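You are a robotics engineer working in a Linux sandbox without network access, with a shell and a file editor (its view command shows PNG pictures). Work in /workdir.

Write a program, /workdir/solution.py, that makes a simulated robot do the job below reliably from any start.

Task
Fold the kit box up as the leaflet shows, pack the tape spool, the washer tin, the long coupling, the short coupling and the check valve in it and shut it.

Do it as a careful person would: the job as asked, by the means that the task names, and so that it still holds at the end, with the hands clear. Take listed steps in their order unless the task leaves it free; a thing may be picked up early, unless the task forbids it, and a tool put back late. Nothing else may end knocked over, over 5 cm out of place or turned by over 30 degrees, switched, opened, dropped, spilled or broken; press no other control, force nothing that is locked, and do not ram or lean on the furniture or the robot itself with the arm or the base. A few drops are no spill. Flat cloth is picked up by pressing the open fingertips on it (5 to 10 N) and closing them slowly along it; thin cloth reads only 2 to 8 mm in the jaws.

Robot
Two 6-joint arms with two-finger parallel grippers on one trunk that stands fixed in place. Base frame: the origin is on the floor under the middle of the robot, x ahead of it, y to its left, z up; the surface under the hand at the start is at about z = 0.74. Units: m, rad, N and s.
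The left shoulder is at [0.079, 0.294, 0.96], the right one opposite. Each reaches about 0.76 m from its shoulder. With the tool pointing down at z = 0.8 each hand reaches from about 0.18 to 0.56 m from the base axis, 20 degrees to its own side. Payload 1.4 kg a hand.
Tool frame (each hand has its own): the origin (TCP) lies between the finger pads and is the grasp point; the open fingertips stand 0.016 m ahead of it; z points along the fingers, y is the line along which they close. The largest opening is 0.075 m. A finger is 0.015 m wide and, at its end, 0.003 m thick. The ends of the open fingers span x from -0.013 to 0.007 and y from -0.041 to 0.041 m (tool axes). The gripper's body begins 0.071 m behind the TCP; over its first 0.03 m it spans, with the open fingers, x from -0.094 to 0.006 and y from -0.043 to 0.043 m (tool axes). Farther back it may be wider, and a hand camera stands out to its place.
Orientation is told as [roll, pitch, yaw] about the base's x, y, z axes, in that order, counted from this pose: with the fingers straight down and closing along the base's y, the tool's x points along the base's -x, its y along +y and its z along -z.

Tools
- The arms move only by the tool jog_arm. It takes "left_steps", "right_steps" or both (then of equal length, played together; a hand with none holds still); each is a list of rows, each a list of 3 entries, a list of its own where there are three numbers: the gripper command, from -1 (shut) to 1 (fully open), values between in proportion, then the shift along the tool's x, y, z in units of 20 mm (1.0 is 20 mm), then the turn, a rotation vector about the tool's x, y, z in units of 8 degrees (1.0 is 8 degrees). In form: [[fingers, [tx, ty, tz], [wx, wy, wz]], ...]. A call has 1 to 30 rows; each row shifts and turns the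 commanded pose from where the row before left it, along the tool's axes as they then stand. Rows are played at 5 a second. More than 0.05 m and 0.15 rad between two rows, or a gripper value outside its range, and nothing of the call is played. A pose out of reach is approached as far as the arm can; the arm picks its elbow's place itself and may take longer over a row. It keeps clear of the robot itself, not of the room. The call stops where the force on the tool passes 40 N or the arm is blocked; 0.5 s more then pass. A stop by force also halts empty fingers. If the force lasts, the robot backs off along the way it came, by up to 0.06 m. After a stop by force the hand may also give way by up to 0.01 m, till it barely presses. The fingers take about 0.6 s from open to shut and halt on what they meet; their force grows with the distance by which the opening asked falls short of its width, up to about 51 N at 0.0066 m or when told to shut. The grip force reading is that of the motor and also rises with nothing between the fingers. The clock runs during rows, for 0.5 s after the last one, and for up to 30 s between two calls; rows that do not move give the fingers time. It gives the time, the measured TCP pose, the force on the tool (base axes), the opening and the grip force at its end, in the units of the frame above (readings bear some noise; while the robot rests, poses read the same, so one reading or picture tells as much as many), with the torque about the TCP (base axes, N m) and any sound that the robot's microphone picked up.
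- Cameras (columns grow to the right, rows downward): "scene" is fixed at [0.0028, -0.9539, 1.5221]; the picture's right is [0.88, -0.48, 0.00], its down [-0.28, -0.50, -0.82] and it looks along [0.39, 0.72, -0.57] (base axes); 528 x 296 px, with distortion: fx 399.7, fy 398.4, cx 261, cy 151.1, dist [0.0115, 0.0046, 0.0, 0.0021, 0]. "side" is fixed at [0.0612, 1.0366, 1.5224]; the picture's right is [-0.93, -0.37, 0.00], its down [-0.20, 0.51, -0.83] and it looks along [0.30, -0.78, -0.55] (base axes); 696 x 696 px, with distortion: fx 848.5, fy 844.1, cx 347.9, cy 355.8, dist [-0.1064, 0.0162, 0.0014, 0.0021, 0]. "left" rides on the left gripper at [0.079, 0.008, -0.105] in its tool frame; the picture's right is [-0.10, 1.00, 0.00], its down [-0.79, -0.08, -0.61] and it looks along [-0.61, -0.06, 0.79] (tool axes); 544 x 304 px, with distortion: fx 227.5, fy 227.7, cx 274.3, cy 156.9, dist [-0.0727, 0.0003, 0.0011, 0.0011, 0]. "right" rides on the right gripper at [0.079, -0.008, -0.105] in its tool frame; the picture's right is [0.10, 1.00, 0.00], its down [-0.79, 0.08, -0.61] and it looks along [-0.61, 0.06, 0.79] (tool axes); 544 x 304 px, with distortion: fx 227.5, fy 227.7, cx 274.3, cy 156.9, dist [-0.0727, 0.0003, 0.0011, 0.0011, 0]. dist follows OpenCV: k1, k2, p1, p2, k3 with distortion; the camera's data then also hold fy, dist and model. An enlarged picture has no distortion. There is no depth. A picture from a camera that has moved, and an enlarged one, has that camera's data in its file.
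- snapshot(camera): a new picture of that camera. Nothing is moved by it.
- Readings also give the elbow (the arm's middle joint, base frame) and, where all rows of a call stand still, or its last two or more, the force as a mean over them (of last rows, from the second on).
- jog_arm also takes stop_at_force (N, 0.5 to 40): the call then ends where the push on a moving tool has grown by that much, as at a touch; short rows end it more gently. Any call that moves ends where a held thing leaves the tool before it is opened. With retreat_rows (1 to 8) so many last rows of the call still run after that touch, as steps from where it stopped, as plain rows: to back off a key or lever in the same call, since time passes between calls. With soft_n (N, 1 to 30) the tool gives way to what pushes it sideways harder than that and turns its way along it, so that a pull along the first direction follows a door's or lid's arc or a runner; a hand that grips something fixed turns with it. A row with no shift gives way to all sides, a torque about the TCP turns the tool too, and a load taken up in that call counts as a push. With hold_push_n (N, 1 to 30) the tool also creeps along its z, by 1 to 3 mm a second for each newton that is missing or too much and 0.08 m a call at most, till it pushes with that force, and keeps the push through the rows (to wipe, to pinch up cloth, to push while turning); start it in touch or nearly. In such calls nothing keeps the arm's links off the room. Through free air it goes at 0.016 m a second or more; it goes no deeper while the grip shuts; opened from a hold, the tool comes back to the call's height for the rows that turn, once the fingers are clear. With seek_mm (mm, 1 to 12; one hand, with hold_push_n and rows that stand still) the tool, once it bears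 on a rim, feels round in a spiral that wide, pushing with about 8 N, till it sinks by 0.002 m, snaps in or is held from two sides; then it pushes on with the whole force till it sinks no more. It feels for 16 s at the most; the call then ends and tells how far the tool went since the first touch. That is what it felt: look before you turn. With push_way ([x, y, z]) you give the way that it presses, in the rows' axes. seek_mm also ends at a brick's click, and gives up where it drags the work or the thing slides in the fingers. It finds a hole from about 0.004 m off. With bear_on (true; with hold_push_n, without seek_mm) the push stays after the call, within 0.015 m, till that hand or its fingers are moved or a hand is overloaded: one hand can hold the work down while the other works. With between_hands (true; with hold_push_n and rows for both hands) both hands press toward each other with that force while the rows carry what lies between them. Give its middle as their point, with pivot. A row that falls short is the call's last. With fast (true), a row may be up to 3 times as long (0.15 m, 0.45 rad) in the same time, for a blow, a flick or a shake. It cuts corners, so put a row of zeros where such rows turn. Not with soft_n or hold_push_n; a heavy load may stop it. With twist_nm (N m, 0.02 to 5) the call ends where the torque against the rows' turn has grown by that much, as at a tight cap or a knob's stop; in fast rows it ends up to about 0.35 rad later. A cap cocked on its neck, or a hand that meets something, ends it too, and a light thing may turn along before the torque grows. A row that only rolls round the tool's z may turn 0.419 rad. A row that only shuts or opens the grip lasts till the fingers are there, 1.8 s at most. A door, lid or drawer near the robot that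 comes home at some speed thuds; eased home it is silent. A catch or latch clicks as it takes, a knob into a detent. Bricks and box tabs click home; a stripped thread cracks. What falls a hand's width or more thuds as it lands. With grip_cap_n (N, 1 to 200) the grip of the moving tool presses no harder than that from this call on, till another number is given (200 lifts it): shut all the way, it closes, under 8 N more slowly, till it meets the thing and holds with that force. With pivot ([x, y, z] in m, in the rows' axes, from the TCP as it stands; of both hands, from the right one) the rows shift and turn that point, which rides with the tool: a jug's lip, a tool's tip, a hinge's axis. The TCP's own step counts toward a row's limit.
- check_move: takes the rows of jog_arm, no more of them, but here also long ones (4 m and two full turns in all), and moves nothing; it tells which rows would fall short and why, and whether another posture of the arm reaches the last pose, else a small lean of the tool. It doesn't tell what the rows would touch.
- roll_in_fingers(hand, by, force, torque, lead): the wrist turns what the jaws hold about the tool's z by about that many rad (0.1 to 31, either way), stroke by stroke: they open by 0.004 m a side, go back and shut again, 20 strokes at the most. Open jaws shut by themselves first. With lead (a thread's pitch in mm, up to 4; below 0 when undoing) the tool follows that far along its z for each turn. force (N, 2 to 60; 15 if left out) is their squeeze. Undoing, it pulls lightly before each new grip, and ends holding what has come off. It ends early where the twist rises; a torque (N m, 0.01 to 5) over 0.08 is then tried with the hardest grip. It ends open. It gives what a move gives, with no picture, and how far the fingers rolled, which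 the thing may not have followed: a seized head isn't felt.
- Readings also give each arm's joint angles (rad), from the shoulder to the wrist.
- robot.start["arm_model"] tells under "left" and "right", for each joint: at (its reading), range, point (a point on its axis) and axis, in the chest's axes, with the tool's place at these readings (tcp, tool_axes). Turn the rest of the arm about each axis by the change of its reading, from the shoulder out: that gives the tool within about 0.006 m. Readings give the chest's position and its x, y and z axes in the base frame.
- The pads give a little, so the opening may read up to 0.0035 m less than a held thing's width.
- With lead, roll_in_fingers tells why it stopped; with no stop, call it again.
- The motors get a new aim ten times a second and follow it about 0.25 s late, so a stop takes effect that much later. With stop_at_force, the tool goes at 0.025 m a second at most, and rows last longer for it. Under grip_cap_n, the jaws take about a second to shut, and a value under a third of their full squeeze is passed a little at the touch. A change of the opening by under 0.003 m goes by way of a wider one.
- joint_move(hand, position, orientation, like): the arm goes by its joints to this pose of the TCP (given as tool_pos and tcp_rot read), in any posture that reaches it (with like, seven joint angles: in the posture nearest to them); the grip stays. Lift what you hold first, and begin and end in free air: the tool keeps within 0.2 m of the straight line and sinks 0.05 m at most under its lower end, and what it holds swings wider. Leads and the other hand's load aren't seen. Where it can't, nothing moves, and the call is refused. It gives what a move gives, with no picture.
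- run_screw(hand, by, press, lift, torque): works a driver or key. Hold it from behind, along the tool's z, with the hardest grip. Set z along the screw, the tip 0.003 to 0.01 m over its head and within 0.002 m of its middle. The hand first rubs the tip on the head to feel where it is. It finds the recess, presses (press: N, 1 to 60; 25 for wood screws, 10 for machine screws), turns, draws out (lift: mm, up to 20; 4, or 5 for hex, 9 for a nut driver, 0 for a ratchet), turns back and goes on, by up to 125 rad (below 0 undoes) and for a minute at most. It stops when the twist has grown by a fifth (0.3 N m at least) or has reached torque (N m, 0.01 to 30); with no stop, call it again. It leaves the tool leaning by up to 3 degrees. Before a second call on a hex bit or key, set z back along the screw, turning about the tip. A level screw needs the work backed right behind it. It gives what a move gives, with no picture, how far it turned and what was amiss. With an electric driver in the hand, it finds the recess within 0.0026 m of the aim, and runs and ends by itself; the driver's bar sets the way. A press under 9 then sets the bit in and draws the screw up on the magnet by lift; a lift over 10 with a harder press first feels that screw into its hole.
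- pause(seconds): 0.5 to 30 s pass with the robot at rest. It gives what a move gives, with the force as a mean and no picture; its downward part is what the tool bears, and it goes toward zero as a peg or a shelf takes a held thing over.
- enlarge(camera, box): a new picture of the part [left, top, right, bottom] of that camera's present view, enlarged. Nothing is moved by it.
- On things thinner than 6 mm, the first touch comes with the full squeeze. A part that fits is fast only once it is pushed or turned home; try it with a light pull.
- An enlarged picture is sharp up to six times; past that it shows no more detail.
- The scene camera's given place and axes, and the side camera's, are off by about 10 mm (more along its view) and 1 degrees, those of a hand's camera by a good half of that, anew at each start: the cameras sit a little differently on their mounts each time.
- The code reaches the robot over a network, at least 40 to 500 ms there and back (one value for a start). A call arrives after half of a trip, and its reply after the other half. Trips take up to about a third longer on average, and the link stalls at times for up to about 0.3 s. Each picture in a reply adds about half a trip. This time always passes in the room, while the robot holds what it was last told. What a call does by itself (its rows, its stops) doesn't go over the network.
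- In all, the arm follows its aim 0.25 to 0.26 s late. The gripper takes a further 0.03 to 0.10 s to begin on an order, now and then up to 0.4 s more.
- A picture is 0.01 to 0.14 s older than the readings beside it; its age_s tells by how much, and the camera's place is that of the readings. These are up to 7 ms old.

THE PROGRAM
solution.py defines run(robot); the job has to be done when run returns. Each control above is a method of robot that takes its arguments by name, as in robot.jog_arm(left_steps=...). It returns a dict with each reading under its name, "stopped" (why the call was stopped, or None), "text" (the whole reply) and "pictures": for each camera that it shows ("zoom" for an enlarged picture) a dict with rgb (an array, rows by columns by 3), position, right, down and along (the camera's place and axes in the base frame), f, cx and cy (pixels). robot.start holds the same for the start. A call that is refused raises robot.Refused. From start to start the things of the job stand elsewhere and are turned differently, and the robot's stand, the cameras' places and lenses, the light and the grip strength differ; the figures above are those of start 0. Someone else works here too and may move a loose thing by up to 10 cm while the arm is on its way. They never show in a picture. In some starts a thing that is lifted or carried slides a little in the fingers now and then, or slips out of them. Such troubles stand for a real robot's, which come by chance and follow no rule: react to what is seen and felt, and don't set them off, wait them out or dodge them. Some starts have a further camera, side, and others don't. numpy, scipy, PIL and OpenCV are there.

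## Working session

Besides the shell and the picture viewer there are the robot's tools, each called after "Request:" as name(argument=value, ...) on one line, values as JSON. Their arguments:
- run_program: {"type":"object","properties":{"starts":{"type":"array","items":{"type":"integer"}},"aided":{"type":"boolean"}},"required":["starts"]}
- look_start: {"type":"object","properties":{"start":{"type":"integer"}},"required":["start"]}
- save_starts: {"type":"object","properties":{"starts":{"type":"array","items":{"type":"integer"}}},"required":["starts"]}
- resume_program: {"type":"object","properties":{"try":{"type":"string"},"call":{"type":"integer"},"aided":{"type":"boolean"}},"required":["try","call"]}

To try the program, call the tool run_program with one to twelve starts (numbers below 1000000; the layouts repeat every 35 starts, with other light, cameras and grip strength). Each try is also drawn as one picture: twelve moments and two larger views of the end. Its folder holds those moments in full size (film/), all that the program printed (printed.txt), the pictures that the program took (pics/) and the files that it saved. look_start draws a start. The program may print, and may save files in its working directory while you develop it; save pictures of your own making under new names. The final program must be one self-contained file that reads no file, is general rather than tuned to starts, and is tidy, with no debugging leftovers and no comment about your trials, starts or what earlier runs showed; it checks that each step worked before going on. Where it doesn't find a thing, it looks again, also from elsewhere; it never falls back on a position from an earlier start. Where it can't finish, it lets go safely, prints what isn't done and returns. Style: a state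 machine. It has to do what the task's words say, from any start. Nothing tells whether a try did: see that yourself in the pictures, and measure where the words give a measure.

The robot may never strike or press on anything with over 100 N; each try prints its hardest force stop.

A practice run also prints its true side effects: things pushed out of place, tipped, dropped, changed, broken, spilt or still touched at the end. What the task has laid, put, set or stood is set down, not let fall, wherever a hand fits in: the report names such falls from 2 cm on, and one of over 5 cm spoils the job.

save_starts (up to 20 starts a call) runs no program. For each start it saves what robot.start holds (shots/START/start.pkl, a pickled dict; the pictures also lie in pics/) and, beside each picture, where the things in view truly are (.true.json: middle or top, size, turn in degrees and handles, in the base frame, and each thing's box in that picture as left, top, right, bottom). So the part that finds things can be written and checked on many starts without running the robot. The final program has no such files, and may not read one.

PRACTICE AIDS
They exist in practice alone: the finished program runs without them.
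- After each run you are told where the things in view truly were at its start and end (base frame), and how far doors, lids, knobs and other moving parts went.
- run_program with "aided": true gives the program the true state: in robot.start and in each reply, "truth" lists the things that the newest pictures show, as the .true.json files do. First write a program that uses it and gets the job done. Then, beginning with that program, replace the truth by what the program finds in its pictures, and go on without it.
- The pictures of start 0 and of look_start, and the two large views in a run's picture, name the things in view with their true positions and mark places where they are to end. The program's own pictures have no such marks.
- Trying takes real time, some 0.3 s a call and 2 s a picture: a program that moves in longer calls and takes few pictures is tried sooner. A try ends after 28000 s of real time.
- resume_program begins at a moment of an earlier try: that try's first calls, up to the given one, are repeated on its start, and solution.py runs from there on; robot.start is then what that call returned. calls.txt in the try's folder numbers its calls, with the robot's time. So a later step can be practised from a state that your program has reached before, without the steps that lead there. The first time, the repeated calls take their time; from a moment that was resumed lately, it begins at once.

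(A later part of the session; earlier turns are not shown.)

View /tmp/o.png

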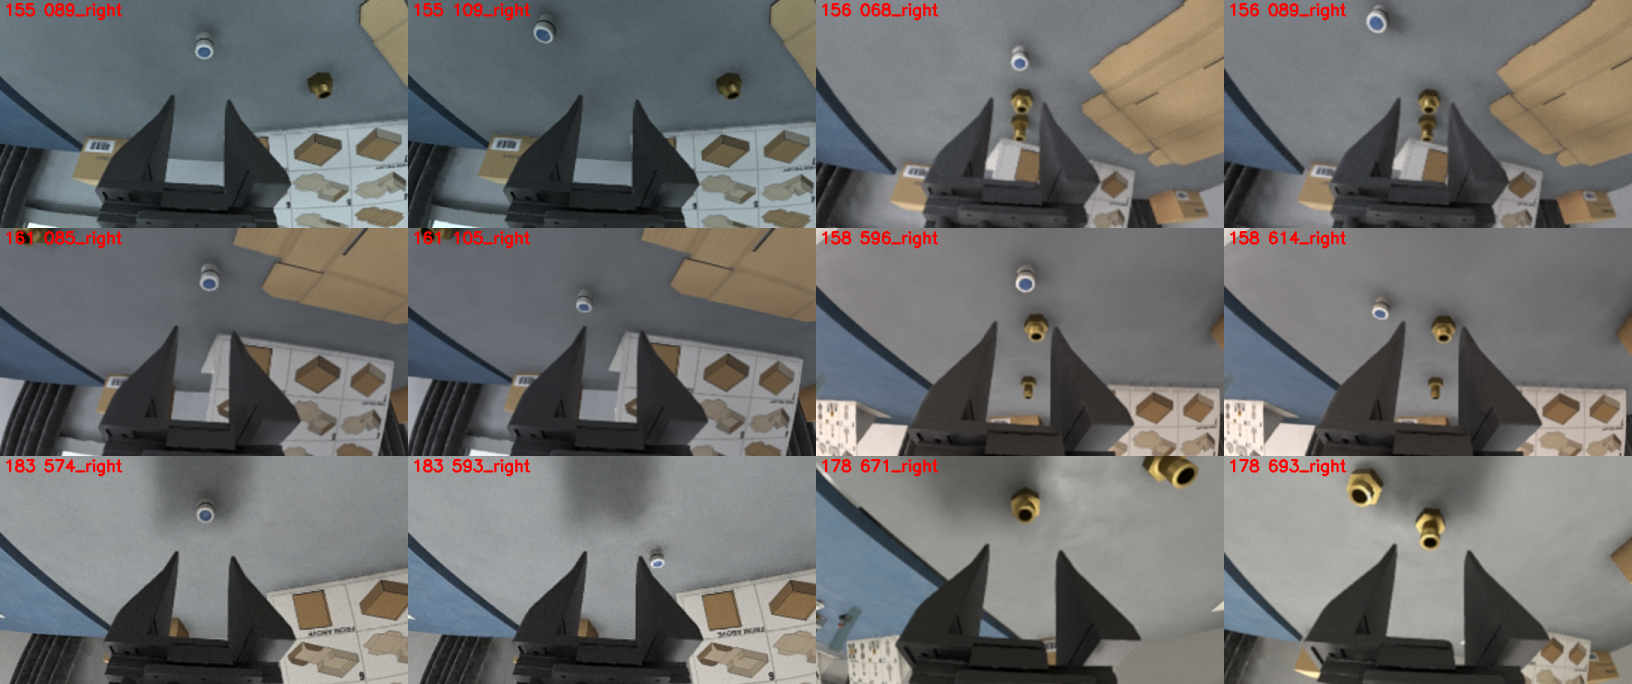

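Request:
run_program(starts=[35020,70022,105023,140024,175026,210027,245028,280029,315030,350032,385033,420034])

```text
start 35020: the program ran to its end; ended at 1560 s after 678 calls; force stops 0; side effects: none; picture: runs/092_start35020/film.png
truly, at the start (base frame, m): kit box middle [0.349, -0.207, 0.741], turned -36.0 degrees; tape spool middle [0.628, 0.238, 0.748], turned -155.0 degrees; kit box inside top [0.35, -0.206, 0.743], turned -36.0 degrees; washer tin middle [0.449, 0.191, 0.75], turned 57.0 degrees; long coupling middle [0.47, -0.466, 0.761], turned 125.0 degrees; short coupling middle [0.244, -0.456, 0.754], turned 103.0 degrees; check valve middle [0.548, -0.258, 0.752], turned -39.0 degrees; kit box right front ear middle [0.384, -0.359, 0.741], turned to -0.0 degrees (shut 90.0, open 0.0); kit box inner wall middle [0.256, -0.337, 0.741], turned to -0.0 degrees (shut 90.0, open 0.0); kit box wall top middle [0.272, -0.314, 0.741], turned to -0.0 degrees (shut 90.0, open 0.0); kit box front wall middle [0.289, -0.29, 0.741], turned to -0.0 degrees (shut 90.0, open 0.0); kit box left back ear middle [0.314, -0.056, 0.741], turned to 0.0 degrees (shut 90.0, open 0.0); kit box left lid wing middle [0.381, 0.019, 0.741], turned to 0.0 degrees (shut 90.0, open 0.0); kit box right side middle [0.444, -0.276, 0.741], turned to 0.0 degrees (shut 90.0, open 0.0); kit box left side middle [0.254, -0.139, 0.741], turned to -0.0 degrees (shut 90.0, open 0.0); kit box back wall middle [0.409, -0.124, 0.741], turned to -0.0 degrees (shut 90.0, open 0.0)
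truly, at the end (base frame, m): kit box middle [0.385, -0.048, 0.741], turned -1.0 degrees; tape spool middle [0.342, -0.068, 0.751], turned -99.0 degrees; kit box inside top [0.385, -0.046, 0.743], turned -1.0 degrees; washer tin middle [0.425, -0.075, 0.753], turned 11.0 degrees; check valve middle [0.335, -0.013, 0.755], turned 62.0 degrees; kit box wall top middle [0.383, -0.122, 0.793], turned to 84.4 degrees (shut 90.0, open 0.0); kit box left front ear middle [0.321, -0.12, 0.767], turned to 89.6 degrees (shut 90.0, open 0.0); kit box front wall middle [0.383, -0.125, 0.767], turned to 89.5 degrees (shut 90.0, open 0.0); kit box inner wall middle [0.383, -0.118, 0.768], turned to 94.8 degrees (shut 90.0, open 0.0); kit box lid flap middle [0.383, -0.113, 0.765], turned to 84.8 degrees (shut 90.0, open 0.0); kit box lid middle [0.385, -0.041, 0.789], turned to 94.8 degrees (shut 90.0, open 0.0); kit box left side middle [0.293, -0.046, 0.767], turned to 90.4 degrees (shut 90.0, open 0.0); kit box left lid wing middle [0.298, -0.041, 0.77], turned to 91.1 degrees (shut 90.0, open 0.0); kit box left back ear middle [0.324, 0.027, 0.767], turned to 89.5 degrees (shut 90.0, open 0.0); kit box back wall middle [0.387, 0.03, 0.767], turned to 87.7 degrees (shut 90.0, open 0.0); kit box right side middle [0.476, -0.05, 0.767], turned to 90.5 degrees (shut 90.0, open 0.0)
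truly, parts that move: kit box right front ear turns from 90 (shut) to 0 (open) degrees: -0 at the start, -77.7 to 149.3 on the way, 89.6 at the end; kit box inner wall turns from 90 (shut) to 0 (open) degrees: -0 at the start, -0 to 110.2 on the way, 94.8 at the end; kit box wall top turns from 90 (shut) to 0 (open) degrees: -0 at the start, -0 to 98.5 on the way, 84.4 at the end; kit box front wall turns from 90 (shut) to 0 (open) degrees: -0 at the start, -0.1 to 91.4 on the way, 89.5 at the end; kit box left back ear turns from 90 (shut) to 0 (open) degrees: 0 at the start, -78.9 to 168 on the way, 89.5 at the end; kit box left lid wing turns from 90 (shut) to 0 (open) degrees: 0 at the start, 0 to 172 on the way, 91.1 at the end; kit box right side turns from 90 (shut) to 0 (open) degrees: 0 at the start, 0 to 160.9 on the way, 90.5 at the end; kit box left side turns from 90 (shut) to 0 (open) degrees: -0 at the start, -0 to 161.6 on the way, 90.4 at the end
The box is folded, packed and shut.

start 70022: the program ran to its end; ended at 1442 s after 622 calls; force stops 1, the hardest at 40 N; side effects: none; picture: runs/092_start70022/film.png
truly, at the start (base frame, m): kit box middle [0.489, -0.102, 0.741], turned 14.0 degrees; tape spool middle [0.295, 0.233, 0.748], turned -162.0 degrees; kit box inside top [0.489, -0.101, 0.743], turned 14.0 degrees; washer tin middle [0.414, 0.44, 0.75], turned -148.0 degrees; long coupling middle [0.414, -0.415, 0.761], turned -24.0 degrees; short coupling middle [0.304, -0.25, 0.754], turned 175.0 degrees; check valve middle [0.539, -0.318, 0.752], turned -4.0 degrees; kit box left lid wing middle [0.336, 0.068, 0.741], turned to 0.0 degrees (shut 90.0, open 0.0); kit box left side middle [0.375, -0.131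, 0.741], turned to 0.0 degrees (shut 90.0, open 0.0); kit box left front ear middle [0.401, -0.23, 0.741], turned to -0.0 degrees (shut 90.0, open 0.0); kit box lid middle [0.44, 0.091, 0.741], turned to 0.0 degrees (shut 90.0, open 0.0); kit box left back ear middle [0.351, -0.032, 0.741], turned to 0.0 degrees (shut 90.0, open 0.0); kit box lid flap middle [0.418, 0.181, 0.741], turned to 0.0 degrees (shut 90.0, open 0.0); kit box back wall middle [0.464, -0.003, 0.741], turned to -0.0 degrees (shut 90.0, open 0.0); kit box front wall middle [0.514, -0.201, 0.741], turned to -0.0 degrees (shut 90.0, open 0.0); kit box wall top middle [0.521, -0.229, 0.741], turned to -0.0 degrees (shut 90.0, open 0.0)
truly, at the end (base frame, m): kit box middle [0.391, -0.04, 0.741], turned 1.0 degrees; tape spool middle [0.349, -0.064, 0.751], turned -56.0 degrees; long coupling middle [0.386, -0.014, 0.764], turned 19.0 degrees; short coupling middle [0.439, -0.009, 0.757], turned -132.0 degrees; check valve middle [0.342, -0.006, 0.755], turned 106.0 degrees; kit box wall top middle [0.393, -0.114, 0.793], turned to 84.4 degrees (shut 90.0, open 0.0); kit box left front ear middle [0.331, -0.115, 0.767], turned to 89.6 degrees (shut 90.0, open 0.0); kit box front wall middle [0.393, -0.117, 0.767], turned to 89.5 degrees (shut 90.0, open 0.0); kit box inner wall middle [0.393, -0.11, 0.768], turned to 95.4 degrees (shut 90.0, open 0.0); kit box lid flap middle [0.393, -0.106, 0.765], turned to 84.3 degrees (shut 90.0, open 0.0); kit box right front ear middle [0.455, -0.112, 0.767], turned to 89.6 degrees (shut 90.0, open 0.0); kit box left side middle [0.3, -0.042, 0.767], turned to 90.4 degrees (shut 90.0, open 0.0); kit box left lid wing middle [0.305, -0.037, 0.77], turned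 to 91.7 degrees (shut 90.0, open 0.0); kit box lid middle [0.391, -0.033, 0.789], turned to 94.7 degrees (shut 90.0, open 0.0); kit box left back ear middle [0.327, 0.032, 0.767], turned to 89.5 degrees (shut 90.0, open 0.0); kit box back wall middle [0.389, 0.038, 0.767], turned to 87.7 degrees (shut 90.0, open 0.0)
truly, parts that move: kit box left lid wing turns from 90 (shut) to 0 (open) degrees: 0 at the start, 0 to 172 on the way, 91.7 at the end; kit box left side turns from 90 (shut) to 0 (open) degrees: 0 at the start, 0 to 161.5 on the way, 90.4 at the end; kit box left front ear turns from 90 (shut) to 0 (open) degrees: -0 at the start, -78.8 to 149.2 on the way, 89.6 at the end; kit box lid turns from 90 (shut) to 0 (open) degrees: 0 at the start, -0.8 to 95 on the way, 94.7 at the end; kit box left back ear turns from 90 (shut) to 0 (open) degrees: 0 at the start, -78.9 to 167 on the way, 89.5 at the end; kit box lid flap turns from 90 (shut) to 0 (open) degrees: 0 at the start, 0 to 115.9 on the way, 84.3 at the end; kit box back wall turns from 90 (shut) to 0 (open) degrees: -0 at the start, -1.4 to 90.5 on the way, 87.7 at the end; kit box front wall turns from 90 (shut) to 0 (open) degrees: -0 at the start, -0.1 to 91.1 on the way, 89.5 at the end
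The box is folded, packed and shut.

start 105023: the program ran to its end; ended at 1518 s after 642 calls; force stops 0; side effects: none; picture: runs/092_start105023/film.png
truly, at the start (base frame, m): kit box middle [0.333, -0.092, 0.741], turned -22.0 degrees; tape spool middle [0.231, 0.2, 0.748], turned 105.0 degrees; kit box inside top [0.333, -0.09, 0.743], turned -22.0 degrees; washer tin middle [0.512, 0.478, 0.75], turned -69.0 degrees; long coupling middle [0.405, -0.307, 0.761], turned -74.0 degrees; short coupling middle [0.19, 0.054, 0.754], turned -52.0 degrees; check valve middle [0.351, -0.405, 0.752], turned -83.0 degrees; kit box front wall middle [0.295, -0.187, 0.741], turned to -0.0 degrees (shut 90.0, open 0.0); kit box right front ear middle [0.404, -0.23, 0.741], turned to -0.0 degrees (shut 90.0, open 0.0); kit box wall top middle [0.285, -0.214, 0.741], turned to -0.0 degrees (shut 90.0, open 0.0); kit box right side middle [0.442, -0.135, 0.741], turned to 0.0 degrees (shut 90.0, open 0.0); kit box inner wall middle [0.274, -0.241, 0.741], turned to -0.0 degrees (shut 90.0, open 0.0); kit box left back ear middle [0.261, 0.046, 0.741], turned to 0.0 degrees (shut 90.0, open 0.0); kit box left lid wing middle [0.308, 0.135, 0.741], turned to 0.0 degrees (shut 90.0, open 0.0); kit box back wall middle [0.37, 0.003, 0.741], turned to -0.0 degrees (shut 90.0, open 0.0); kit box left front ear middle [0.186, -0.145, 0.741], turned to -0.0 degrees (shut 90.0, open 0.0)
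truly, at the end (base frame, m): kit box middle [0.385, -0.046, 0.741], turned 0.0 degrees; tape spool middle [0.34, -0.068, 0.751], turned 156.0 degrees; kit box inside top [0.385, -0.044, 0.743], turned 0.0 degrees; washer tin middle [0.426, -0.07, 0.753], turned -154.0 degrees; long coupling middle [0.378, -0.021, 0.764], turned -20.0 degrees; short coupling middle [0.425, -0.011, 0.757], turned 171.0 degrees; check valve middle [0.336, -0.014, 0.755], turned 46.0 degrees; kit box wall top middle [0.386, -0.119, 0.793], turned to 84.2 degrees (shut 90.0, open 0.0); kit box left front ear middle [0.324, -0.119, 0.767], turned to 89.6 degrees (shut 90.0, open 0.0); kit box front wall middle [0.386, -0.122, 0.767], turned to 89.5 degrees (shut 90.0, open 0.0); kit box inner wall middle [0.386, -0.116, 0.768], turned to 96.3 degrees (shut 90.0, open 0.0); kit box lid flap middle [0.386, -0.111, 0.766], turned to 83.6 degrees (shut 90.0, open 0.0); kit box right front ear middle [0.448, -0.119, 0.767], turned to 89.6 degrees (shut 90.0, open 0.0); kit box lid middle [0.385, -0.038, 0.79], turned to 94.6 degrees (shut 90.0, open 0.0); kit box left side middle [0.294, -0.046, 0.767], turned to 90.1 degrees (shut 90.0, open 0.0); kit box left lid wing middle [0.299, -0.041, 0.77], turned to 91.5 degrees (shut 90.0, open 0.0)
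truly, parts that move: kit box front wall turns from 90 (shut) to 0 (open) degrees: -0 at the start, -0.1 to 91.1 on the way, 89.5 at the end; kit box right front ear turns from 90 (shut) to 0 (open) degrees: -0 at the start, -42.2 to 149 on the way, 89.6 at the end; kit box wall top turns from 90 (shut) to 0 (open) degrees: -0 at the start, -0 to 97.7 on the way, 84.2 at the end; kit box right side turns from 90 (shut) to 0 (open) degrees: 0 at the start, 0 to 151.7 on the way, 89.7 at the end; kit box inner wall turns from 90 (shut) to 0 (open) degrees: -0 at the start, -0 to 110.6 on the way, 96.3 at the end; kit box left back ear turns from 90 (shut) to 0 (open) degrees: 0 at the start, -78.8 to 166.8 on the way, 89.5 at the end; kit box left lid wing turns from 90 (shut) to 0 (open) degrees: 0 at the start, 0 to 172 on the way, 91.5 at the end; kit box back wall turns from 90 (shut) to 0 (open) degrees: -0 at the start, -1.5 to 90.5 on the way, 87.7 at the end
While clearing room to fold: the long coupling isn't in the fingers.
The box is folded, packed and shut.

start 140024: the program ran to its end; ended at 1597 s after 666 calls; force stops 0; side effects: none; picture: runs/092_start140024/film.png
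truly, at the start (base frame, m): kit box middle [0.499, -0.097, 0.741], turned -35.0 degrees; tape spool middle [0.494, 0.309, 0.748], turned -68.0 degrees; kit box inside top [0.5, -0.095, 0.743], turned -35.0 degrees; washer tin middle [0.425, 0.193, 0.75], turned 145.0 degrees; long coupling middle [0.634, -0.548, 0.761], turned -23.0 degrees; short coupling middle [0.455, -0.568, 0.754], turned -7.0 degrees; check valve middle [0.557, -0.385, 0.752], turned -149.0 degrees; kit box left side middle [0.403, -0.03, 0.741], turned to 0.0 degrees (shut 90.0, open 0.0); kit box left front ear middle [0.344, -0.114, 0.741], turned to -0.0 degrees (shut 90.0, open 0.0); kit box left back ear middle [0.461, 0.054, 0.741], turned to 0.0 degrees (shut 90.0, open 0.0); kit box left lid wing middle [0.527, 0.13, 0.741], turned to 0.0 degrees (shut 90.0, open 0.0); kit box front wall middle [0.44, -0.181, 0.741], turned to -0.0 degrees (shut 90.0, open 0.0); kit box wall top middle [0.424, -0.204, 0.741], turned to -0.0 degrees (shut 90.0, open 0.0); kit box back wall middle [0.557, -0.013, 0.741], turned to -0.0 degrees (shut 90.0, open 0.0); kit box inner wall middle [0.407, -0.228, 0.741], turned to -0.0 degrees (shut 90.0, open 0.0); kit box lid middle [0.613, 0.067, 0.741], turned to 0.0 degrees (shut 90.0, open 0.0)
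truly, at the end (base frame, m): kit box middle [0.389, -0.045, 0.741], turned 2.0 degrees; tape spool middle [0.348, -0.07, 0.751], turned -20.0 degrees; kit box inside top [0.388, -0.044, 0.743], turned 2.0 degrees; washer tin middle [0.432, -0.066, 0.753], turned 99.0 degrees; long coupling middle [0.377, -0.016, 0.764], turned 23.0 degrees; short coupling middle [0.435, -0.008, 0.757], turned 106.0 degrees; check valve middle [0.336, -0.012, 0.755], turned -43.0 degrees; kit box wall top middle [0.391, -0.119, 0.793], turned to 85.3 degrees (shut 90.0, open 0.0); kit box left front ear middle [0.329, -0.121, 0.767], turned to 89.6 degrees (shut 90.0, open 0.0); kit box front wall middle [0.391, -0.122, 0.767], turned to 89.5 degrees (shut 90.0, open 0.0); kit box inner wall middle [0.391, -0.116, 0.768], turned to 94.9 degrees (shut 90.0, open 0.0); kit box lid flap middle [0.391, -0.111, 0.765], turned to 83.8 degrees (shut 90.0, open 0.0); kit box right front ear middle [0.453, -0.117, 0.767], turned to 89.6 degrees (shut 90.0, open 0.0); kit box left side middle [0.297, -0.049, 0.767], turned to 90.0 degrees (shut 90.0, open 0.0); kit box lid middle [0.388, -0.038, 0.789], turned to 94.8 degrees (shut 90.0, open 0.0); kit box left lid wing middle [0.302, -0.044, 0.77], turned to 91.6 degrees (shut 90.0, open 0.0)
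truly, parts that move: kit box left side turns from 90 (shut) to 0 (open) degrees: 0 at the start, 0 to 161.1 on the way, 90 at the end; kit box left front ear turns from 90 (shut) to 0 (open) degrees: -0 at the start, -78.2 to 150.8 on the way, 89.6 at the end; kit box left back ear turns from 90 (shut) to 0 (open) degrees: 0 at the start, -78.1 to 167 on the way, 89.5 at the end; kit box left lid wing turns from 90 (shut) to 0 (open) degrees: 0 at the start, -0.3 to 172 on the way, 91.6 at the end; kit box front wall turns from 90 (shut) to 0 (open) degrees: -0 at the start, -0.1 to 91 on the way, 89.5 at the end; kit box wall top turns from 90 (shut) to 0 (open) degrees: -0 at the start, -0 to 98.2 on the way, 85.3 at the end; kit box back wall turns from 90 (shut) to 0 (open) degrees: -0 at the start, -1.4 to 90.5 on the way, 87.7 at the end; kit box inner wall turns from 90 (shut) to 0 (open) degrees: -0 at the start, -0 to 110.6 on the way, 94.9 at the end
The box is folded, packed and shut.

start 175026: the program ran to its end; ended at 1469 s after 598 calls; force stops 0; side effects: none; picture: runs/092_start175026/film.png
truly, at the start (base frame, m): kit box middle [0.416, -0.148, 0.741], turned -3.0 degrees; tape spool middle [0.251, 0.027, 0.748], turned 108.0 degrees; kit box inside top [0.416, -0.147, 0.743], turned -3.0 degrees; washer tin middle [0.437, 0.261, 0.75], turned 26.0 degrees; long coupling middle [0.508, -0.384, 0.761], turned 14.0 degrees; short coupling middle [0.564, -0.358, 0.754], turned -167.0 degrees; check valve middle [0.389, -0.367, 0.752], turned -117.0 degrees; kit box left lid wing middle [0.32, 0.059, 0.741], turned to 0.0 degrees (shut 90.0, open 0.0); kit box inner wall middle [0.409, -0.308, 0.741], turned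 to -0.0 degrees (shut 90.0, open 0.0); kit box left back ear middle [0.304, -0.041, 0.741], turned to 0.0 degrees (shut 90.0, open 0.0); kit box wall top middle [0.41, -0.279, 0.741], turned to -0.0 degrees (shut 90.0, open 0.0); kit box front wall middle [0.411, -0.25, 0.741], turned to -0.0 degrees (shut 90.0, open 0.0); kit box left front ear middle [0.294, -0.245, 0.741], turned to -0.0 degrees (shut 90.0, open 0.0); kit box lid middle [0.426, 0.051, 0.741], turned to 0.0 degrees (shut 90.0, open 0.0); kit box back wall middle [0.421, -0.046, 0.741], turned to -0.0 degrees (shut 90.0, open 0.0); kit box left side middle [0.299, -0.143, 0.741], turned to 0.0 degrees (shut 90.0, open 0.0)
truly, at the end (base frame, m): kit box middle [0.387, -0.039, 0.741], turned 1.0 degrees; tape spool middle [0.345, -0.064, 0.751], turned -128.0 degrees; kit box inside top [0.387, -0.037, 0.743], turned 1.0 degrees; washer tin middle [0.428, -0.059, 0.753], turned -29.0 degrees; long coupling middle [0.38, -0.01, 0.764], turned 53.0 degrees; short coupling middle [0.436, -0.002, 0.757], turned -73.0 degrees; check valve middle [0.337, 0.0, 0.755], turned 5.0 degrees; kit box wall top middle [0.389, -0.112, 0.793], turned to 84.8 degrees (shut 90.0, open 0.0); kit box left front ear middle [0.327, -0.114, 0.767], turned to 89.6 degrees (shut 90.0, open 0.0); kit box front wall middle [0.389, -0.116, 0.767], turned to 89.5 degrees (shut 90.0, open 0.0); kit box inner wall middle [0.389, -0.109, 0.768], turned to 95.1 degrees (shut 90.0, open 0.0); kit box lid flap middle [0.389, -0.104, 0.765], turned to 84.0 degrees (shut 90.0, open 0.0); kit box right front ear middle [0.451, -0.111, 0.767], turned to 89.6 degrees (shut 90.0, open 0.0); kit box left side middle [0.296, -0.041,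 0.767], turned to 90.0 degrees (shut 90.0, open 0.0); kit box lid middle [0.387, -0.032, 0.789], turned to 94.8 degrees (shut 90.0, open 0.0); kit box left lid wing middle [0.301, -0.036, 0.77], turned to 92.1 degrees (shut 90.0, open 0.0)
truly, parts that move: kit box left lid wing turns from 90 (shut) to 0 (open) degrees: 0 at the start, 0 to 172 on the way, 92.1 at the end; kit box inner wall turns from 90 (shut) to 0 (open) degrees: -0 at the start, -0 to 109.8 on the way, 95.1 at the end; kit box left back ear turns from 90 (shut) to 0 (open) degrees: 0 at the start, -78.2 to 165.9 on the way, 89.5 at the end; kit box wall top turns from 90 (shut) to 0 (open) degrees: -0 at the start, -0 to 97.6 on the way, 84.8 at the end; kit box front wall turns from 90 (shut) to 0 (open) degrees: -0 at the start, -0.1 to 91.3 on the way, 89.5 at the end; kit box left front ear turns from 90 (shut) to 0 (open) degrees: -0 at the start, -78.3 to 150.1 on the way, 89.6 at the end; kit box lid turns from 90 (shut) to 0 (open) degrees: 0 at the start, -0.8 to 95 on the way, 94.8 at the end; kit box back wall turns from 90 (shut) to 0 (open) degrees: -0 at the start, -1.5 to 90.5 on the way, 87.7 at the end
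The box is folded, packed and shut.

start 210027: the program ran to its end; ended at 1452 s after 588 calls; force stops 0; side effects: none; picture: runs/092_start210027/film.png
truly, at the start (base frame, m): kit box middle [0.348, -0.034, 0.741], turned 12.0 degrees; tape spool middle [0.499, 0.268, 0.748], turned 60.0 degrees; kit box inside top [0.348, -0.033, 0.743], turned 12.0 degrees; washer tin middle [0.28, 0.385, 0.75], turned -53.0 degrees; long coupling middle [0.274, -0.372, 0.761], turned 8.0 degrees; short coupling middle [0.206, -0.246, 0.754], turned 87.0 degrees; check valve middle [0.442, -0.273, 0.752], turned 81.0 degrees; kit box back wall middle [0.327, 0.066, 0.741], turned to -0.0 degrees (shut 90.0, open 0.0); kit box lid middle [0.307, 0.161, 0.741], turned to 0.0 degrees (shut 90.0, open 0.0); kit box right back ear middle [0.441, 0.09, 0.741], turned to 0.0 degrees (shut 90.0, open 0.0); kit box inner wall middle [0.381, -0.19, 0.741], turned to -0.0 degrees (shut 90.0, open 0.0); kit box left back ear middle [0.212, 0.041, 0.741], turned to 0.0 degrees (shut 90.0, open 0.0); kit box right lid wing middle [0.41, 0.186, 0.741], turned to 0.0 degrees (shut 90.0, open 0.0); kit box left lid wing middle [0.202, 0.142, 0.741], turned to 0.0 degrees (shut 90.0, open 0.0); kit box wall top middle [0.375, -0.163, 0.741], turned to -0.0 degrees (shut 90.0, open 0.0); kit box left front ear middle [0.255, -0.159, 0.741], turned to -0.0 degrees (shut 90.0, open 0.0)
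truly, at the end (base frame, m): kit box middle [0.388, -0.042, 0.741], turned 0.0 degrees; tape spool middle [0.343, -0.065, 0.751], turned 115.0 degrees; kit box inside top [0.388, -0.04, 0.743], turned 0.0 degrees; washer tin middle [0.429, -0.069, 0.753], turned -176.0 degrees; long coupling middle [0.38, -0.014, 0.764], turned 90.0 degrees; short coupling middle [0.436, -0.011, 0.757], turned 105.0 degrees; check valve middle [0.338, -0.006, 0.755], turned -175.0 degrees; kit box wall top middle [0.388, -0.115, 0.793], turned to 84.6 degrees (shut 90.0, open 0.0); kit box left front ear middle [0.326, -0.115, 0.767], turned to 89.6 degrees (shut 90.0, open 0.0); kit box front wall middle [0.388, -0.119, 0.767], turned to 89.5 degrees (shut 90.0, open 0.0); kit box inner wall middle [0.388, -0.111, 0.768], turned to 94.6 degrees (shut 90.0, open 0.0); kit box lid flap middle [0.388, -0.107, 0.765], turned to 84.8 degrees (shut 90.0, open 0.0); kit box right front ear middle [0.45, -0.115, 0.767], turned to 89.6 degrees (shut 90.0, open 0.0); kit box left side middle [0.297, -0.042, 0.767], turned to 90.3 degrees (shut 90.0, open 0.0); kit box lid middle [0.388, -0.035, 0.789], turned to 94.8 degrees (shut 90.0, open 0.0); kit box left lid wing middle [0.302, -0.037, 0.77], turned to 92.5 degrees (shut 90.0, open 0.0)
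truly, parts that move: kit box back wall turns from 90 (shut) to 0 (open) degrees: -0 at the start, -1.5 to 90.5 on the way, 87.7 at the end; kit box lid turns from 90 (shut) to 0 (open) degrees: 0 at the start, -0.8 to 95 on the way, 94.8 at the end; kit box right back ear turns from 90 (shut) to 0 (open) degrees: 0 at the start, -76.7 to 165.6 on the way, 89.5 at the end; kit box inner wall turns from 90 (shut) to 0 (open) degrees: -0 at the start, -0 to 111.8 on the way, 94.6 at the end; kit box left back ear turns from 90 (shut) to 0 (open) degrees: 0 at the start, -78.9 to 167.5 on the way, 89.5 at the end; kit box right lid wing turns from 90 (shut) to 0 (open) degrees: 0 at the start, 0 to 172 on the way, 92.5 at the end; kit box left lid wing turns from 90 (shut) to 0 (open) degrees: 0 at the start, 0 to 172 on the way, 92.5 at the end; kit box wall top turns from 90 (shut) to 0 (open) degrees: -0 at the start, -0 to 98.3 on the way, 84.6 at the end
The box is folded, packed and shut.

start 245028: the program ran to its end; ended at 1378 s after 592 calls; force stops 0; side effects: none; picture: runs/092_start245028/film.png
truly, at the start (base frame, m): kit box middle [0.365, -0.08, 0.741], turned 178.0 degrees; tape spool middle [0.235, 0.333, 0.748], turned -130.0 degrees; kit box inside top [0.365, -0.082, 0.743], turned 178.0 degrees; washer tin middle [0.236, 0.155, 0.75], turned 113.0 degrees; long coupling middle [0.233, -0.494, 0.761], turned 83.0 degrees; short coupling middle [0.601, -0.392, 0.754], turned 174.0 degrees; check valve middle [0.52, -0.378, 0.752], turned 112.0 degrees; kit box lid flap middle [0.353, -0.372, 0.741], turned to 0.0 degrees (shut 90.0, open 0.0); kit box right lid wing middle [0.25, -0.278, 0.741], turned to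 0.0 degrees (shut 90.0, open 0.0); kit box inner wall middle [0.371, 0.079, 0.741], turned to -0.0 degrees (shut 90.0, open 0.0); kit box lid middle [0.357, -0.279, 0.741], turned to 0.0 degrees (shut 90.0, open 0.0); kit box wall top middle [0.37, 0.051, 0.741], turned to -0.0 degrees (shut 90.0, open 0.0); kit box right front ear middle [0.252, 0.027, 0.741], turned to -0.0 degrees (shut 90.0, open 0.0); kit box front wall middle [0.369, 0.022, 0.741], turned to -0.0 degrees (shut 90.0, open 0.0); kit box right back ear middle [0.244, -0.177, 0.741], turned to 0.0 degrees (shut 90.0, open 0.0); kit box left lid wing middle [0.463, -0.287, 0.741], turned to 0.0 degrees (shut 90.0, open 0.0)
truly, at the end (base frame, m): kit box middle [0.392, 0.047, 0.741], turned 177.0 degrees; tape spool middle [0.35, 0.071, 0.751], turned 97.0 degrees; kit box inside top [0.392, 0.045, 0.743], turned 177.0 degrees; washer tin middle [0.43, 0.069, 0.753], turned 18.0 degrees; long coupling middle [0.385, 0.018, 0.764], turned 131.0 degrees; check valve middle [0.343, 0.012, 0.755], turned -154.0 degrees; kit box wall top middle [0.396, 0.121, 0.793], turned to 84.6 degrees (shut 90.0, open 0.0); kit box right front ear middle [0.334, 0.124, 0.767], turned to 89.6 degrees (shut 90.0, open 0.0); kit box front wall middle [0.397, 0.124, 0.767], turned to 89.5 degrees (shut 90.0, open 0.0); kit box inner wall middle [0.396, 0.117, 0.768], turned to 94.9 degrees (shut 90.0, open 0.0); kit box lid flap middle [0.396, 0.112, 0.765], turned to 84.5 degrees (shut 90.0, open 0.0); kit box right side middle [0.301, 0.052, 0.767], turned to 90.2 degrees (shut 90.0, open 0.0); kit box right lid wing middle [0.306, 0.047, 0.77], turned to 91.8 degrees (shut 90.0, open 0.0); kit box lid middle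 [0.392, 0.04, 0.789], turned to 94.8 degrees (shut 90.0, open 0.0); kit box back wall middle [0.388, -0.03, 0.767], turned to 87.7 degrees (shut 90.0, open 0.0); kit box right back ear middle [0.325, -0.023, 0.767], turned to 89.5 degrees (shut 90.0, open 0.0)
truly, parts that move: kit box lid flap turns from 90 (shut) to 0 (open) degrees: 0 at the start, 0 to 119 on the way, 84.5 at the end; kit box right lid wing turns from 90 (shut) to 0 (open) degrees: 0 at the start, 0 to 172 on the way, 91.8 at the end; kit box inner wall turns from 90 (shut) to 0 (open) degrees: -0 at the start, -0 to 111.7 on the way, 94.9 at the end; kit box lid turns from 90 (shut) to 0 (open) degrees: 0 at the start, -0.7 to 95 on the way, 94.8 at the end; kit box wall top turns from 90 (shut) to 0 (open) degrees: -0 at the start, -0 to 98.5 on the way, 84.6 at the end; kit box right front ear turns from 90 (shut) to 0 (open) degrees: -0 at the start, -78.5 to 150 on the way, 89.6 at the end; kit box front wall turns from 90 (shut) to 0 (open) degrees: -0 at the start, -0.1 to 91.3 on the way, 89.5 at the end; kit box right back ear turns from 90 (shut) to 0 (open) degrees: 0 at the start, -78.5 to 167.3 on the way, 89.5 at the end
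The box is folded, packed and shut.

start 280029: the program ran to its end; ended at 1533 s after 630 calls; force stops 0; side effects: none; picture: runs/092_start280029/film.png
truly, at the start (base frame, m): kit box middle [0.369, -0.096, 0.741], turned 3.0 degrees; tape spool middle [0.203, 0.168, 0.748], turned 34.0 degrees; kit box inside top [0.369, -0.095, 0.743], turned 3.0 degrees; washer tin middle [0.254, 0.263, 0.75], turned 115.0 degrees; long coupling middle [0.199, -0.213, 0.761], turned -142.0 degrees; short coupling middle [0.303, -0.335, 0.754], turned -29.0 degrees; check valve middle [0.254, -0.273, 0.752], turned 114.0 degrees; kit box left lid wing middle [0.253, 0.101, 0.741], turned to 0.0 degrees (shut 90.0, open 0.0); kit box left back ear middle [0.247, 0.0, 0.741], turned to 0.0 degrees (shut 90.0, open 0.0); kit box lid middle [0.36, 0.103, 0.741], turned to 0.0 degrees (shut 90.0, open 0.0); kit box back wall middle [0.364, 0.006, 0.741], turned to -0.0 degrees (shut 90.0, open 0.0); kit box left side middle [0.252, -0.102, 0.741], turned to 0.0 degrees (shut 90.0, open 0.0); kit box lid flap middle [0.355, 0.195, 0.741], turned to 0.0 degrees (shut 90.0, open 0.0); kit box left front ear middle [0.257, -0.204, 0.741], turned to -0.0 degrees (shut 90.0, open 0.0); kit box inner wall middle [0.376, -0.256, 0.741], turned to -0.0 degrees (shut 90.0, open 0.0); kit box wall top middle [0.375, -0.227, 0.741], turned to -0.0 degrees (shut 90.0, open 0.0)
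truly, at the end (base frame, m): kit box middle [0.391, -0.039, 0.741], turned 0.0 degrees; kit box inside top [0.391, -0.037, 0.743], turned 0.0 degrees; long coupling middle [0.386, -0.012, 0.764], turned 129.0 degrees; short coupling middle [0.439, -0.002, 0.757], turned 45.0 degrees; check valve middle [0.34, -0.002, 0.755], turned 151.0 degrees; kit box wall top middle [0.391, -0.112, 0.793], turned to 84.2 degrees (shut 90.0, open 0.0); kit box left front ear middle [0.328, -0.112, 0.767], turned to 89.6 degrees (shut 90.0, open 0.0); kit box front wall middle [0.391, -0.115, 0.767], turned to 89.5 degrees (shut 90.0, open 0.0); kit box inner wall middle [0.391, -0.108, 0.768], turned to 95.0 degrees (shut 90.0, open 0.0); kit box lid flap middle [0.391, -0.104, 0.765], turned to 84.8 degrees (shut 90.0, open 0.0); kit box right front ear middle [0.453, -0.112, 0.767], turned to 89.6 degrees (shut 90.0, open 0.0); kit box left side middle [0.299, -0.038, 0.767], turned to 89.9 degrees (shut 90.0, open 0.0); kit box left back ear middle [0.328, 0.035, 0.767], turned to 89.5 degrees (shut 90.0, open 0.0); kit box lid middle [0.391, -0.032, 0.789], turned to 94.8 degrees (shut 90.0, open 0.0); kit box left lid wing middle [0.304, -0.034, 0.77], turned to 91.8 degrees (shut 90.0, open 0.0); kit box back wall middle [0.391, 0.039, 0.767], turned to 87.7 degrees (shut 90.0, open 0.0)
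truly, parts that move: kit box left lid wing turns from 90 (shut) to 0 (open) degrees: 0 at the start, 0 to 172 on the way, 91.8 at the end; kit box left back ear turns from 90 (shut) to 0 (open) degrees: 0 at the start, -78.8 to 167.3 on the way, 89.5 at the end; kit box lid turns from 90 (shut) to 0 (open) degrees: 0 at the start, -0.9 to 95 on the way, 94.8 at the end; kit box back wall turns from 90 (shut) to 0 (open) degrees: -0 at the start, -1.5 to 90.5 on the way, 87.7 at the end; kit box left side turns from 90 (shut) to 0 (open) degrees: 0 at the start, 0 to 161.3 on the way, 89.9 at the end; kit box lid flap turns from 90 (shut) to 0 (open) degrees: 0 at the start, 0 to 115.9 on the way, 84.8 at the end; kit box left front ear turns from 90 (shut) to 0 (open) degrees: -0 at the start, -78.8 to 149.5 on the way, 89.6 at the end; kit box inner wall turns from 90 (shut) to 0 (open) degrees: -0 at the start, -0 to 110.2 on the way, 95 at the end
The box is folded, packed and shut.

start 315030: the program ran to its end; ended at 1643 s after 602 calls; force stops 0; side effects: none; picture: runs/092_start315030/film.png
truly, at the start (base frame, m): kit box middle [0.343, 0.145, 0.741], turned 156.0 degrees; tape spool middle [0.522, 0.374, 0.748], turned 112.0 degrees; kit box inside top [0.343, 0.143, 0.743], turned 156.0 degrees; washer tin middle [0.34, 0.44, 0.75], turned -32.0 degrees; long coupling middle [0.425, -0.278, 0.761], turned -56.0 degrees; short coupling middle [0.513, -0.133, 0.754], turned 50.0 degrees; check valve middle [0.296, -0.195, 0.752], turned 110.0 degrees; kit box lid middle [0.262, -0.037, 0.741], turned to -0.0 degrees (shut 90.0, open 0.0); kit box lid flap middle [0.224, -0.122, 0.741], turned to 0.0 degrees (shut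 90.0, open 0.0); kit box left lid wing middle [0.358, -0.084, 0.741], turned to 0.0 degrees (shut 90.0, open 0.0); kit box back wall middle [0.302, 0.051, 0.741], turned to -0.0 degrees (shut 90.0, open 0.0); kit box right lid wing middle [0.163, 0.003, 0.741], turned to 0.0 degrees (shut 90.0, open 0.0); kit box left back ear middle [0.409, 0.004, 0.741], turned to 0.0 degrees (shut 90.0, open 0.0); kit box right back ear middle [0.195, 0.099, 0.741], turned to 0.0 degrees (shut 90.0, open 0.0); kit box right side middle [0.236, 0.192, 0.741], turned to -0.0 degrees (shut 90.0, open 0.0); kit box right front ear middle [0.278, 0.286, 0.741], turned to -0.0 degrees (shut 90.0, open 0.0)
truly, at the end (base frame, m): kit box middle [0.387, 0.044, 0.741], turned -179.0 degrees; tape spool middle [0.343, 0.063, 0.751], turned 63.0 degrees; kit box inside top [0.387, 0.043, 0.743], turned -179.0 degrees; washer tin middle [0.423, 0.065, 0.753], turned 169.0 degrees; long coupling middle [0.38, 0.009, 0.764], turned -75.0 degrees; short coupling middle [0.43, 0.006, 0.757], turned 130.0 degrees; check valve middle [0.337, 0.003, 0.755], turned 152.0 degrees; kit box wall top middle [0.386, 0.118, 0.793], turned to 84.9 degrees (shut 90.0, open 0.0); kit box right front ear middle [0.323, 0.117, 0.767], turned to 89.6 degrees (shut 90.0, open 0.0); kit box front wall middle [0.385, 0.121, 0.767], turned to 89.5 degrees (shut 90.0, open 0.0); kit box inner wall middle [0.386, 0.114, 0.768], turned to 95.1 degrees (shut 90.0, open 0.0); kit box lid flap middle [0.386, 0.11, 0.766], turned to 84.3 degrees (shut 90.0, open 0.0); kit box left front ear middle [0.448, 0.119, 0.767], turned to 89.6 degrees (shut 90.0, open 0.0); kit box lid middle [0.387, 0.037, 0.79], turned to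 94.6 degrees (shut 90.0, open 0.0); kit box right side middle [0.295, 0.043, 0.767], turned to 90.0 degrees (shut 90.0, open 0.0); kit box right lid wing middle [0.301, 0.038, 0.77], turned to 93.1 degrees (shut 90.0, open 0.0)
truly, parts that move: kit box lid turns from 90 (shut) to 0 (open) degrees: -0 at the start, -0.6 to 95 on the way, 94.6 at the end; kit box lid flap turns from 90 (shut) to 0 (open) degrees: 0 at the start, 0 to 115.8 on the way, 84.3 at the end; kit box left lid wing turns from 90 (shut) to 0 (open) degrees: 0 at the start, 0 to 172 on the way, 93 at the end; kit box back wall turns from 90 (shut) to 0 (open) degrees: -0 at the start, -1.5 to 90.5 on the way, 87.7 at the end; kit box right lid wing turns from 90 (shut) to 0 (open) degrees: 0 at the start, 0 to 172 on the way, 93.1 at the end; kit box left back ear turns from 90 (shut) to 0 (open) degrees: 0 at the start, -77.5 to 165.5 on the way, 89.5 at the end; kit box right back ear turns from 90 (shut) to 0 (open) degrees: 0 at the start, -78.9 to 167.3 on the way, 89.5 at the end; kit box right side turns from 90 (shut) to 0 (open) degrees: -0 at the start, -0 to 161.5 on the way, 90 at the end
The box is folded, packed and shut.

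start 350032: the program ran to its end; ended at 1685 s after 639 calls; force stops 0; side effects: none; picture: runs/092_start350032/film.png
truly, at the start (base frame, m): kit box middle [0.491, -0.067, 0.741], turned 6.0 degrees; tape spool middle [0.627, 0.274, 0.748], turned 109.0 degrees; kit box inside top [0.491, -0.065, 0.743], turned 6.0 degrees; washer tin middle [0.333, 0.358, 0.75], turned 8.0 degrees; long coupling middle [0.522, -0.403, 0.761], turned -30.0 degrees; short coupling middle [0.705, -0.259, 0.754], turned 157.0 degrees; check valve middle [0.604, -0.376, 0.752], turned 117.0 degrees; kit box left lid wing middle [0.365, 0.124, 0.741], turned to 0.0 degrees (shut 90.0, open 0.0); kit box left back ear middle [0.364, 0.022, 0.741], turned to 0.0 degrees (shut 90.0, open 0.0); kit box lid middle [0.471, 0.131, 0.741], turned to 0.0 degrees (shut 90.0, open 0.0); kit box back wall middle [0.481, 0.035, 0.741], turned to -0.0 degrees (shut 90.0, open 0.0); kit box lid flap middle [0.462, 0.223, 0.741], turned to 0.0 degrees (shut 90.0, open 0.0); kit box left side middle [0.374, -0.079, 0.741], turned to 0.0 degrees (shut 90.0, open 0.0); kit box right lid wing middle [0.577, 0.145, 0.741], turned to 0.0 degrees (shut 90.0, open 0.0); kit box right back ear middle [0.597, 0.046, 0.741], turned to 0.0 degrees (shut 90.0, open 0.0); kit box left front ear middle [0.385, -0.181, 0.741], turned to -0.0 degrees (shut 90.0, open 0.0)
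truly, at the end (base frame, m): kit box middle [0.389, -0.044, 0.741], turned 1.0 degrees; tape spool middle [0.348, -0.066, 0.751], turned 159.0 degrees; kit box inside top [0.389, -0.043, 0.743], turned 1.0 degrees; washer tin middle [0.433, -0.069, 0.753], turned -74.0 degrees; short coupling middle [0.434, -0.012, 0.757], turned -132.0 degrees; check valve middle [0.341, -0.006, 0.755], turned -128.0 degrees; kit box wall top middle [0.39, -0.118, 0.793], turned to 85.1 degrees (shut 90.0, open 0.0); kit box left front ear middle [0.328, -0.118, 0.767], turned to 89.6 degrees (shut 90.0, open 0.0); kit box front wall middle [0.39, -0.121, 0.767], turned to 89.5 degrees (shut 90.0, open 0.0); kit box inner wall middle [0.39, -0.115, 0.768], turned to 95.3 degrees (shut 90.0, open 0.0); kit box lid flap middle [0.39, -0.11, 0.766], turned to 83.7 degrees (shut 90.0, open 0.0); kit box right front ear middle [0.452, -0.117, 0.767], turned to 89.6 degrees (shut 90.0, open 0.0); kit box left side middle [0.298, -0.045, 0.767], turned to 90.2 degrees (shut 90.0, open 0.0); kit box lid middle [0.389, -0.037, 0.79], turned to 94.5 degrees (shut 90.0, open 0.0); kit box left lid wing middle [0.303, -0.041, 0.77], turned to 92.9 degrees (shut 90.0, open 0.0); kit box left back ear middle [0.326, 0.028, 0.767], turned to 89.5 degrees (shut 90.0, open 0.0)
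truly, parts that move: kit box left lid wing turns from 90 (shut) to 0 (open) degrees: 0 at the start, 0 to 172 on the way, 92.9 at the end; kit box left back ear turns from 90 (shut) to 0 (open) degrees: 0 at the start, -78.8 to 166.6 on the way, 89.5 at the end; kit box lid turns from 90 (shut) to 0 (open) degrees: 0 at the start, -0.9 to 94.9 on the way, 94.5 at the end; kit box back wall turns from 90 (shut) to 0 (open) degrees: -0 at the start, -1.4 to 90.5 on the way, 87.7 at the end; kit box lid flap turns from 90 (shut) to 0 (open) degrees: 0 at the start, 0 to 115.2 on the way, 83.7 at the end; kit box left side turns from 90 (shut) to 0 (open) degrees: 0 at the start, 0 to 161.4 on the way, 90.2 at the end; kit box right lid wing turns from 90 (shut) to 0 (open) degrees: 0 at the start, 0 to 172 on the way, 92.8 at the end; kit box right back ear turns from 90 (shut) to 0 (open) degrees: 0 at the start, -77.8 to 166.8 on the way, 89.5 at the end
While creasing the back wall: a move fell short.
While packing the parts: a move was stopped.
The box is folded, packed and shut.

start 385033: the program ran to its end; ended at 1446 s after 605 calls; force stops 0; side effects: none; picture: runs/092_start385033/film.png
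truly, at the start (base frame, m): kit box middle [0.459, -0.054, 0.741], turned -12.0 degrees; tape spool middle [0.378, 0.307, 0.748], turned -35.0 degrees; kit box inside top [0.46, -0.053, 0.743], turned -12.0 degrees; washer tin middle [0.31, 0.422, 0.75], turned 156.0 degrees; long coupling middle [0.626, -0.281, 0.761], turned -152.0 degrees; short coupling middle [0.322, -0.277, 0.754], turned -151.0 degrees; check valve middle [0.342, -0.328, 0.752], turned -18.0 degrees; kit box left back ear middle [0.366, 0.07, 0.741], turned to 0.0 degrees (shut 90.0, open 0.0); kit box left lid wing middle [0.397, 0.166, 0.741], turned to 0.0 degrees (shut 90.0, open 0.0); kit box left side middle [0.345, -0.03, 0.741], turned to 0.0 degrees (shut 90.0, open 0.0); kit box left front ear middle [0.323, -0.13, 0.741], turned to -0.0 degrees (shut 90.0, open 0.0); kit box back wall middle [0.481, 0.046, 0.741], turned to -0.0 degrees (shut 90.0, open 0.0); kit box lid middle [0.501, 0.14, 0.741], turned to 0.0 degrees (shut 90.0, open 0.0); kit box front wall middle [0.438, -0.154, 0.741], turned to -0.0 degrees (shut 90.0, open 0.0); kit box wall top middle [0.432, -0.183, 0.741], turned to -0.0 degrees (shut 90.0, open 0.0); kit box inner wall middle [0.426, -0.21, 0.741], turned to -0.0 degrees (shut 90.0, open 0.0)
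truly, at the end (base frame, m): kit box middle [0.388, -0.046, 0.741], turned 1.0 degrees; tape spool middle [0.344, -0.067, 0.751], turned 12.0 degrees; kit box inside top [0.388, -0.044, 0.743], turned 1.0 degrees; washer tin middle [0.43, -0.07, 0.753], turned 48.0 degrees; long coupling middle [0.379, -0.018, 0.764], turned -128.0 degrees; kit box wall top middle [0.389, -0.12, 0.793], turned to 84.4 degrees (shut 90.0, open 0.0); kit box left front ear middle [0.327, -0.12, 0.767], turned to 89.6 degrees (shut 90.0, open 0.0); kit box front wall middle [0.389, -0.123, 0.767], turned to 89.5 degrees (shut 90.0, open 0.0); kit box inner wall middle [0.389, -0.116, 0.768], turned to 95.0 degrees (shut 90.0, open 0.0); kit box lid flap middle [0.389, -0.111, 0.765], turned to 84.7 degrees (shut 90.0, open 0.0); kit box right front ear middle [0.451, -0.119, 0.767], turned to 89.6 degrees (shut 90.0, open 0.0); kit box left side middle [0.296, -0.047, 0.767], turned to 90.1 degrees (shut 90.0, open 0.0); kit box lid middle [0.388, -0.039, 0.789], turned to 94.8 degrees (shut 90.0, open 0.0); kit box left lid wing middle [0.301, -0.043, 0.77], turned to 91.7 degrees (shut 90.0, open 0.0); kit box left back ear middle [0.324, 0.027, 0.767], turned to 89.5 degrees (shut 90.0, open 0.0); kit box back wall middle [0.387, 0.032, 0.767], turned to 87.7 degrees (shut 90.0, open 0.0)
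truly, parts that move: kit box left back ear turns from 90 (shut) to 0 (open) degrees: 0 at the start, -78.8 to 167.4 on the way, 89.5 at the end; kit box left lid wing turns from 90 (shut) to 0 (open) degrees: 0 at the start, 0 to 172 on the way, 91.7 at the end; kit box left side turns from 90 (shut) to 0 (open) degrees: 0 at the start, 0 to 161.3 on the way, 90.1 at the end; kit box left front ear turns from 90 (shut) to 0 (open) degrees: -0 at the start, -78.9 to 149.9 on the way, 89.6 at the end; kit box back wall turns from 90 (shut) to 0 (open) degrees: -0 at the start, -1.4 to 90.5 on the way, 87.7 at the end; kit box lid turns from 90 (shut) to 0 (open) degrees: 0 at the start, -0.8 to 95 on the way, 94.8 at the end; kit box front wall turns from 90 (shut) to 0 (open) degrees: -0 at the start, -0.1 to 91.2 on the way, 89.5 at the end; kit box wall top turns from 90 (shut) to 0 (open) degrees: -0 at the start, -0 to 98.2 on the way, 84.4 at the end
The box is folded, packed and shut.

start 420034: the program ran to its end; ended at 1507 s after 641 calls; force stops 0; side effects: none; picture: runs/092_start420034/film.png
truly, at the start (base frame, m): kit box middle [0.303, -0.148, 0.741], turned -16.0 degrees; tape spool middle [0.37, 0.307, 0.748], turned -112.0 degrees; kit box inside top [0.304, -0.147, 0.743], turned -16.0 degrees; washer tin middle [0.359, 0.23, 0.75], turned 103.0 degrees; long coupling middle [0.437, -0.439, 0.761], turned -115.0 degrees; short coupling middle [0.308, -0.368, 0.754], turned 142.0 degrees; check valve middle [0.44, -0.509, 0.752], turned 141.0 degrees; kit box left lid wing middle [0.255, 0.075, 0.741], turned to 0.0 degrees (shut 90.0, open 0.0); kit box left back ear middle [0.218, -0.019, 0.741], turned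 to 0.0 degrees (shut 90.0, open 0.0); kit box lid middle [0.357, 0.043, 0.741], turned to 0.0 degrees (shut 90.0, open 0.0); kit box back wall middle [0.331, -0.05, 0.741], turned to -0.0 degrees (shut 90.0, open 0.0); kit box lid flap middle [0.382, 0.133, 0.741], turned to 0.0 degrees (shut 90.0, open 0.0); kit box left side middle [0.19, -0.117, 0.741], turned to 0.0 degrees (shut 90.0, open 0.0); kit box right lid wing middle [0.46, 0.018, 0.741], turned to 0.0 degrees (shut 90.0, open 0.0); kit box right back ear middle [0.443, -0.082, 0.741], turned to 0.0 degrees (shut 90.0, open 0.0); kit box right side middle [0.416, -0.18, 0.741], turned to 0.0 degrees (shut 90.0, open 0.0)
truly, at the end (base frame, m): kit box middle [0.385, -0.043, 0.741], turned -1.0 degrees; tape spool middle [0.341, -0.061, 0.751], turned -63.0 degrees; kit box inside top [0.385, -0.042, 0.743], turned -1.0 degrees; washer tin middle [0.43, -0.066, 0.753], turned 51.0 degrees; long coupling middle [0.379, -0.013, 0.764], turned -70.0 degrees; short coupling middle [0.434, -0.011, 0.757], turned -112.0 degrees; check valve middle [0.337, -0.004, 0.755], turned -83.0 degrees; kit box wall top middle [0.385, -0.117, 0.793], turned to 86.5 degrees (shut 90.0, open 0.0); kit box front wall middle [0.385, -0.12, 0.767], turned to 89.5 degrees (shut 90.0, open 0.0); kit box inner wall middle [0.385, -0.114, 0.768], turned to 94.0 degrees (shut 90.0, open 0.0); kit box lid flap middle [0.385, -0.109, 0.767], turned to 84.0 degrees (shut 90.0, open 0.0); kit box lid middle [0.385, -0.036, 0.79], turned to 94.3 degrees (shut 90.0, open 0.0); kit box left side middle [0.294, -0.042, 0.767], turned to 90.3 degrees (shut 90.0, open 0.0); kit box left lid wing middle [0.299, -0.038, 0.77], turned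 to 91.5 degrees (shut 90.0, open 0.0); kit box left back ear middle [0.323, 0.031, 0.767], turned to 89.5 degrees (shut 90.0, open 0.0); kit box back wall middle [0.386, 0.034, 0.767], turned to 87.7 degrees (shut 90.0, open 0.0)
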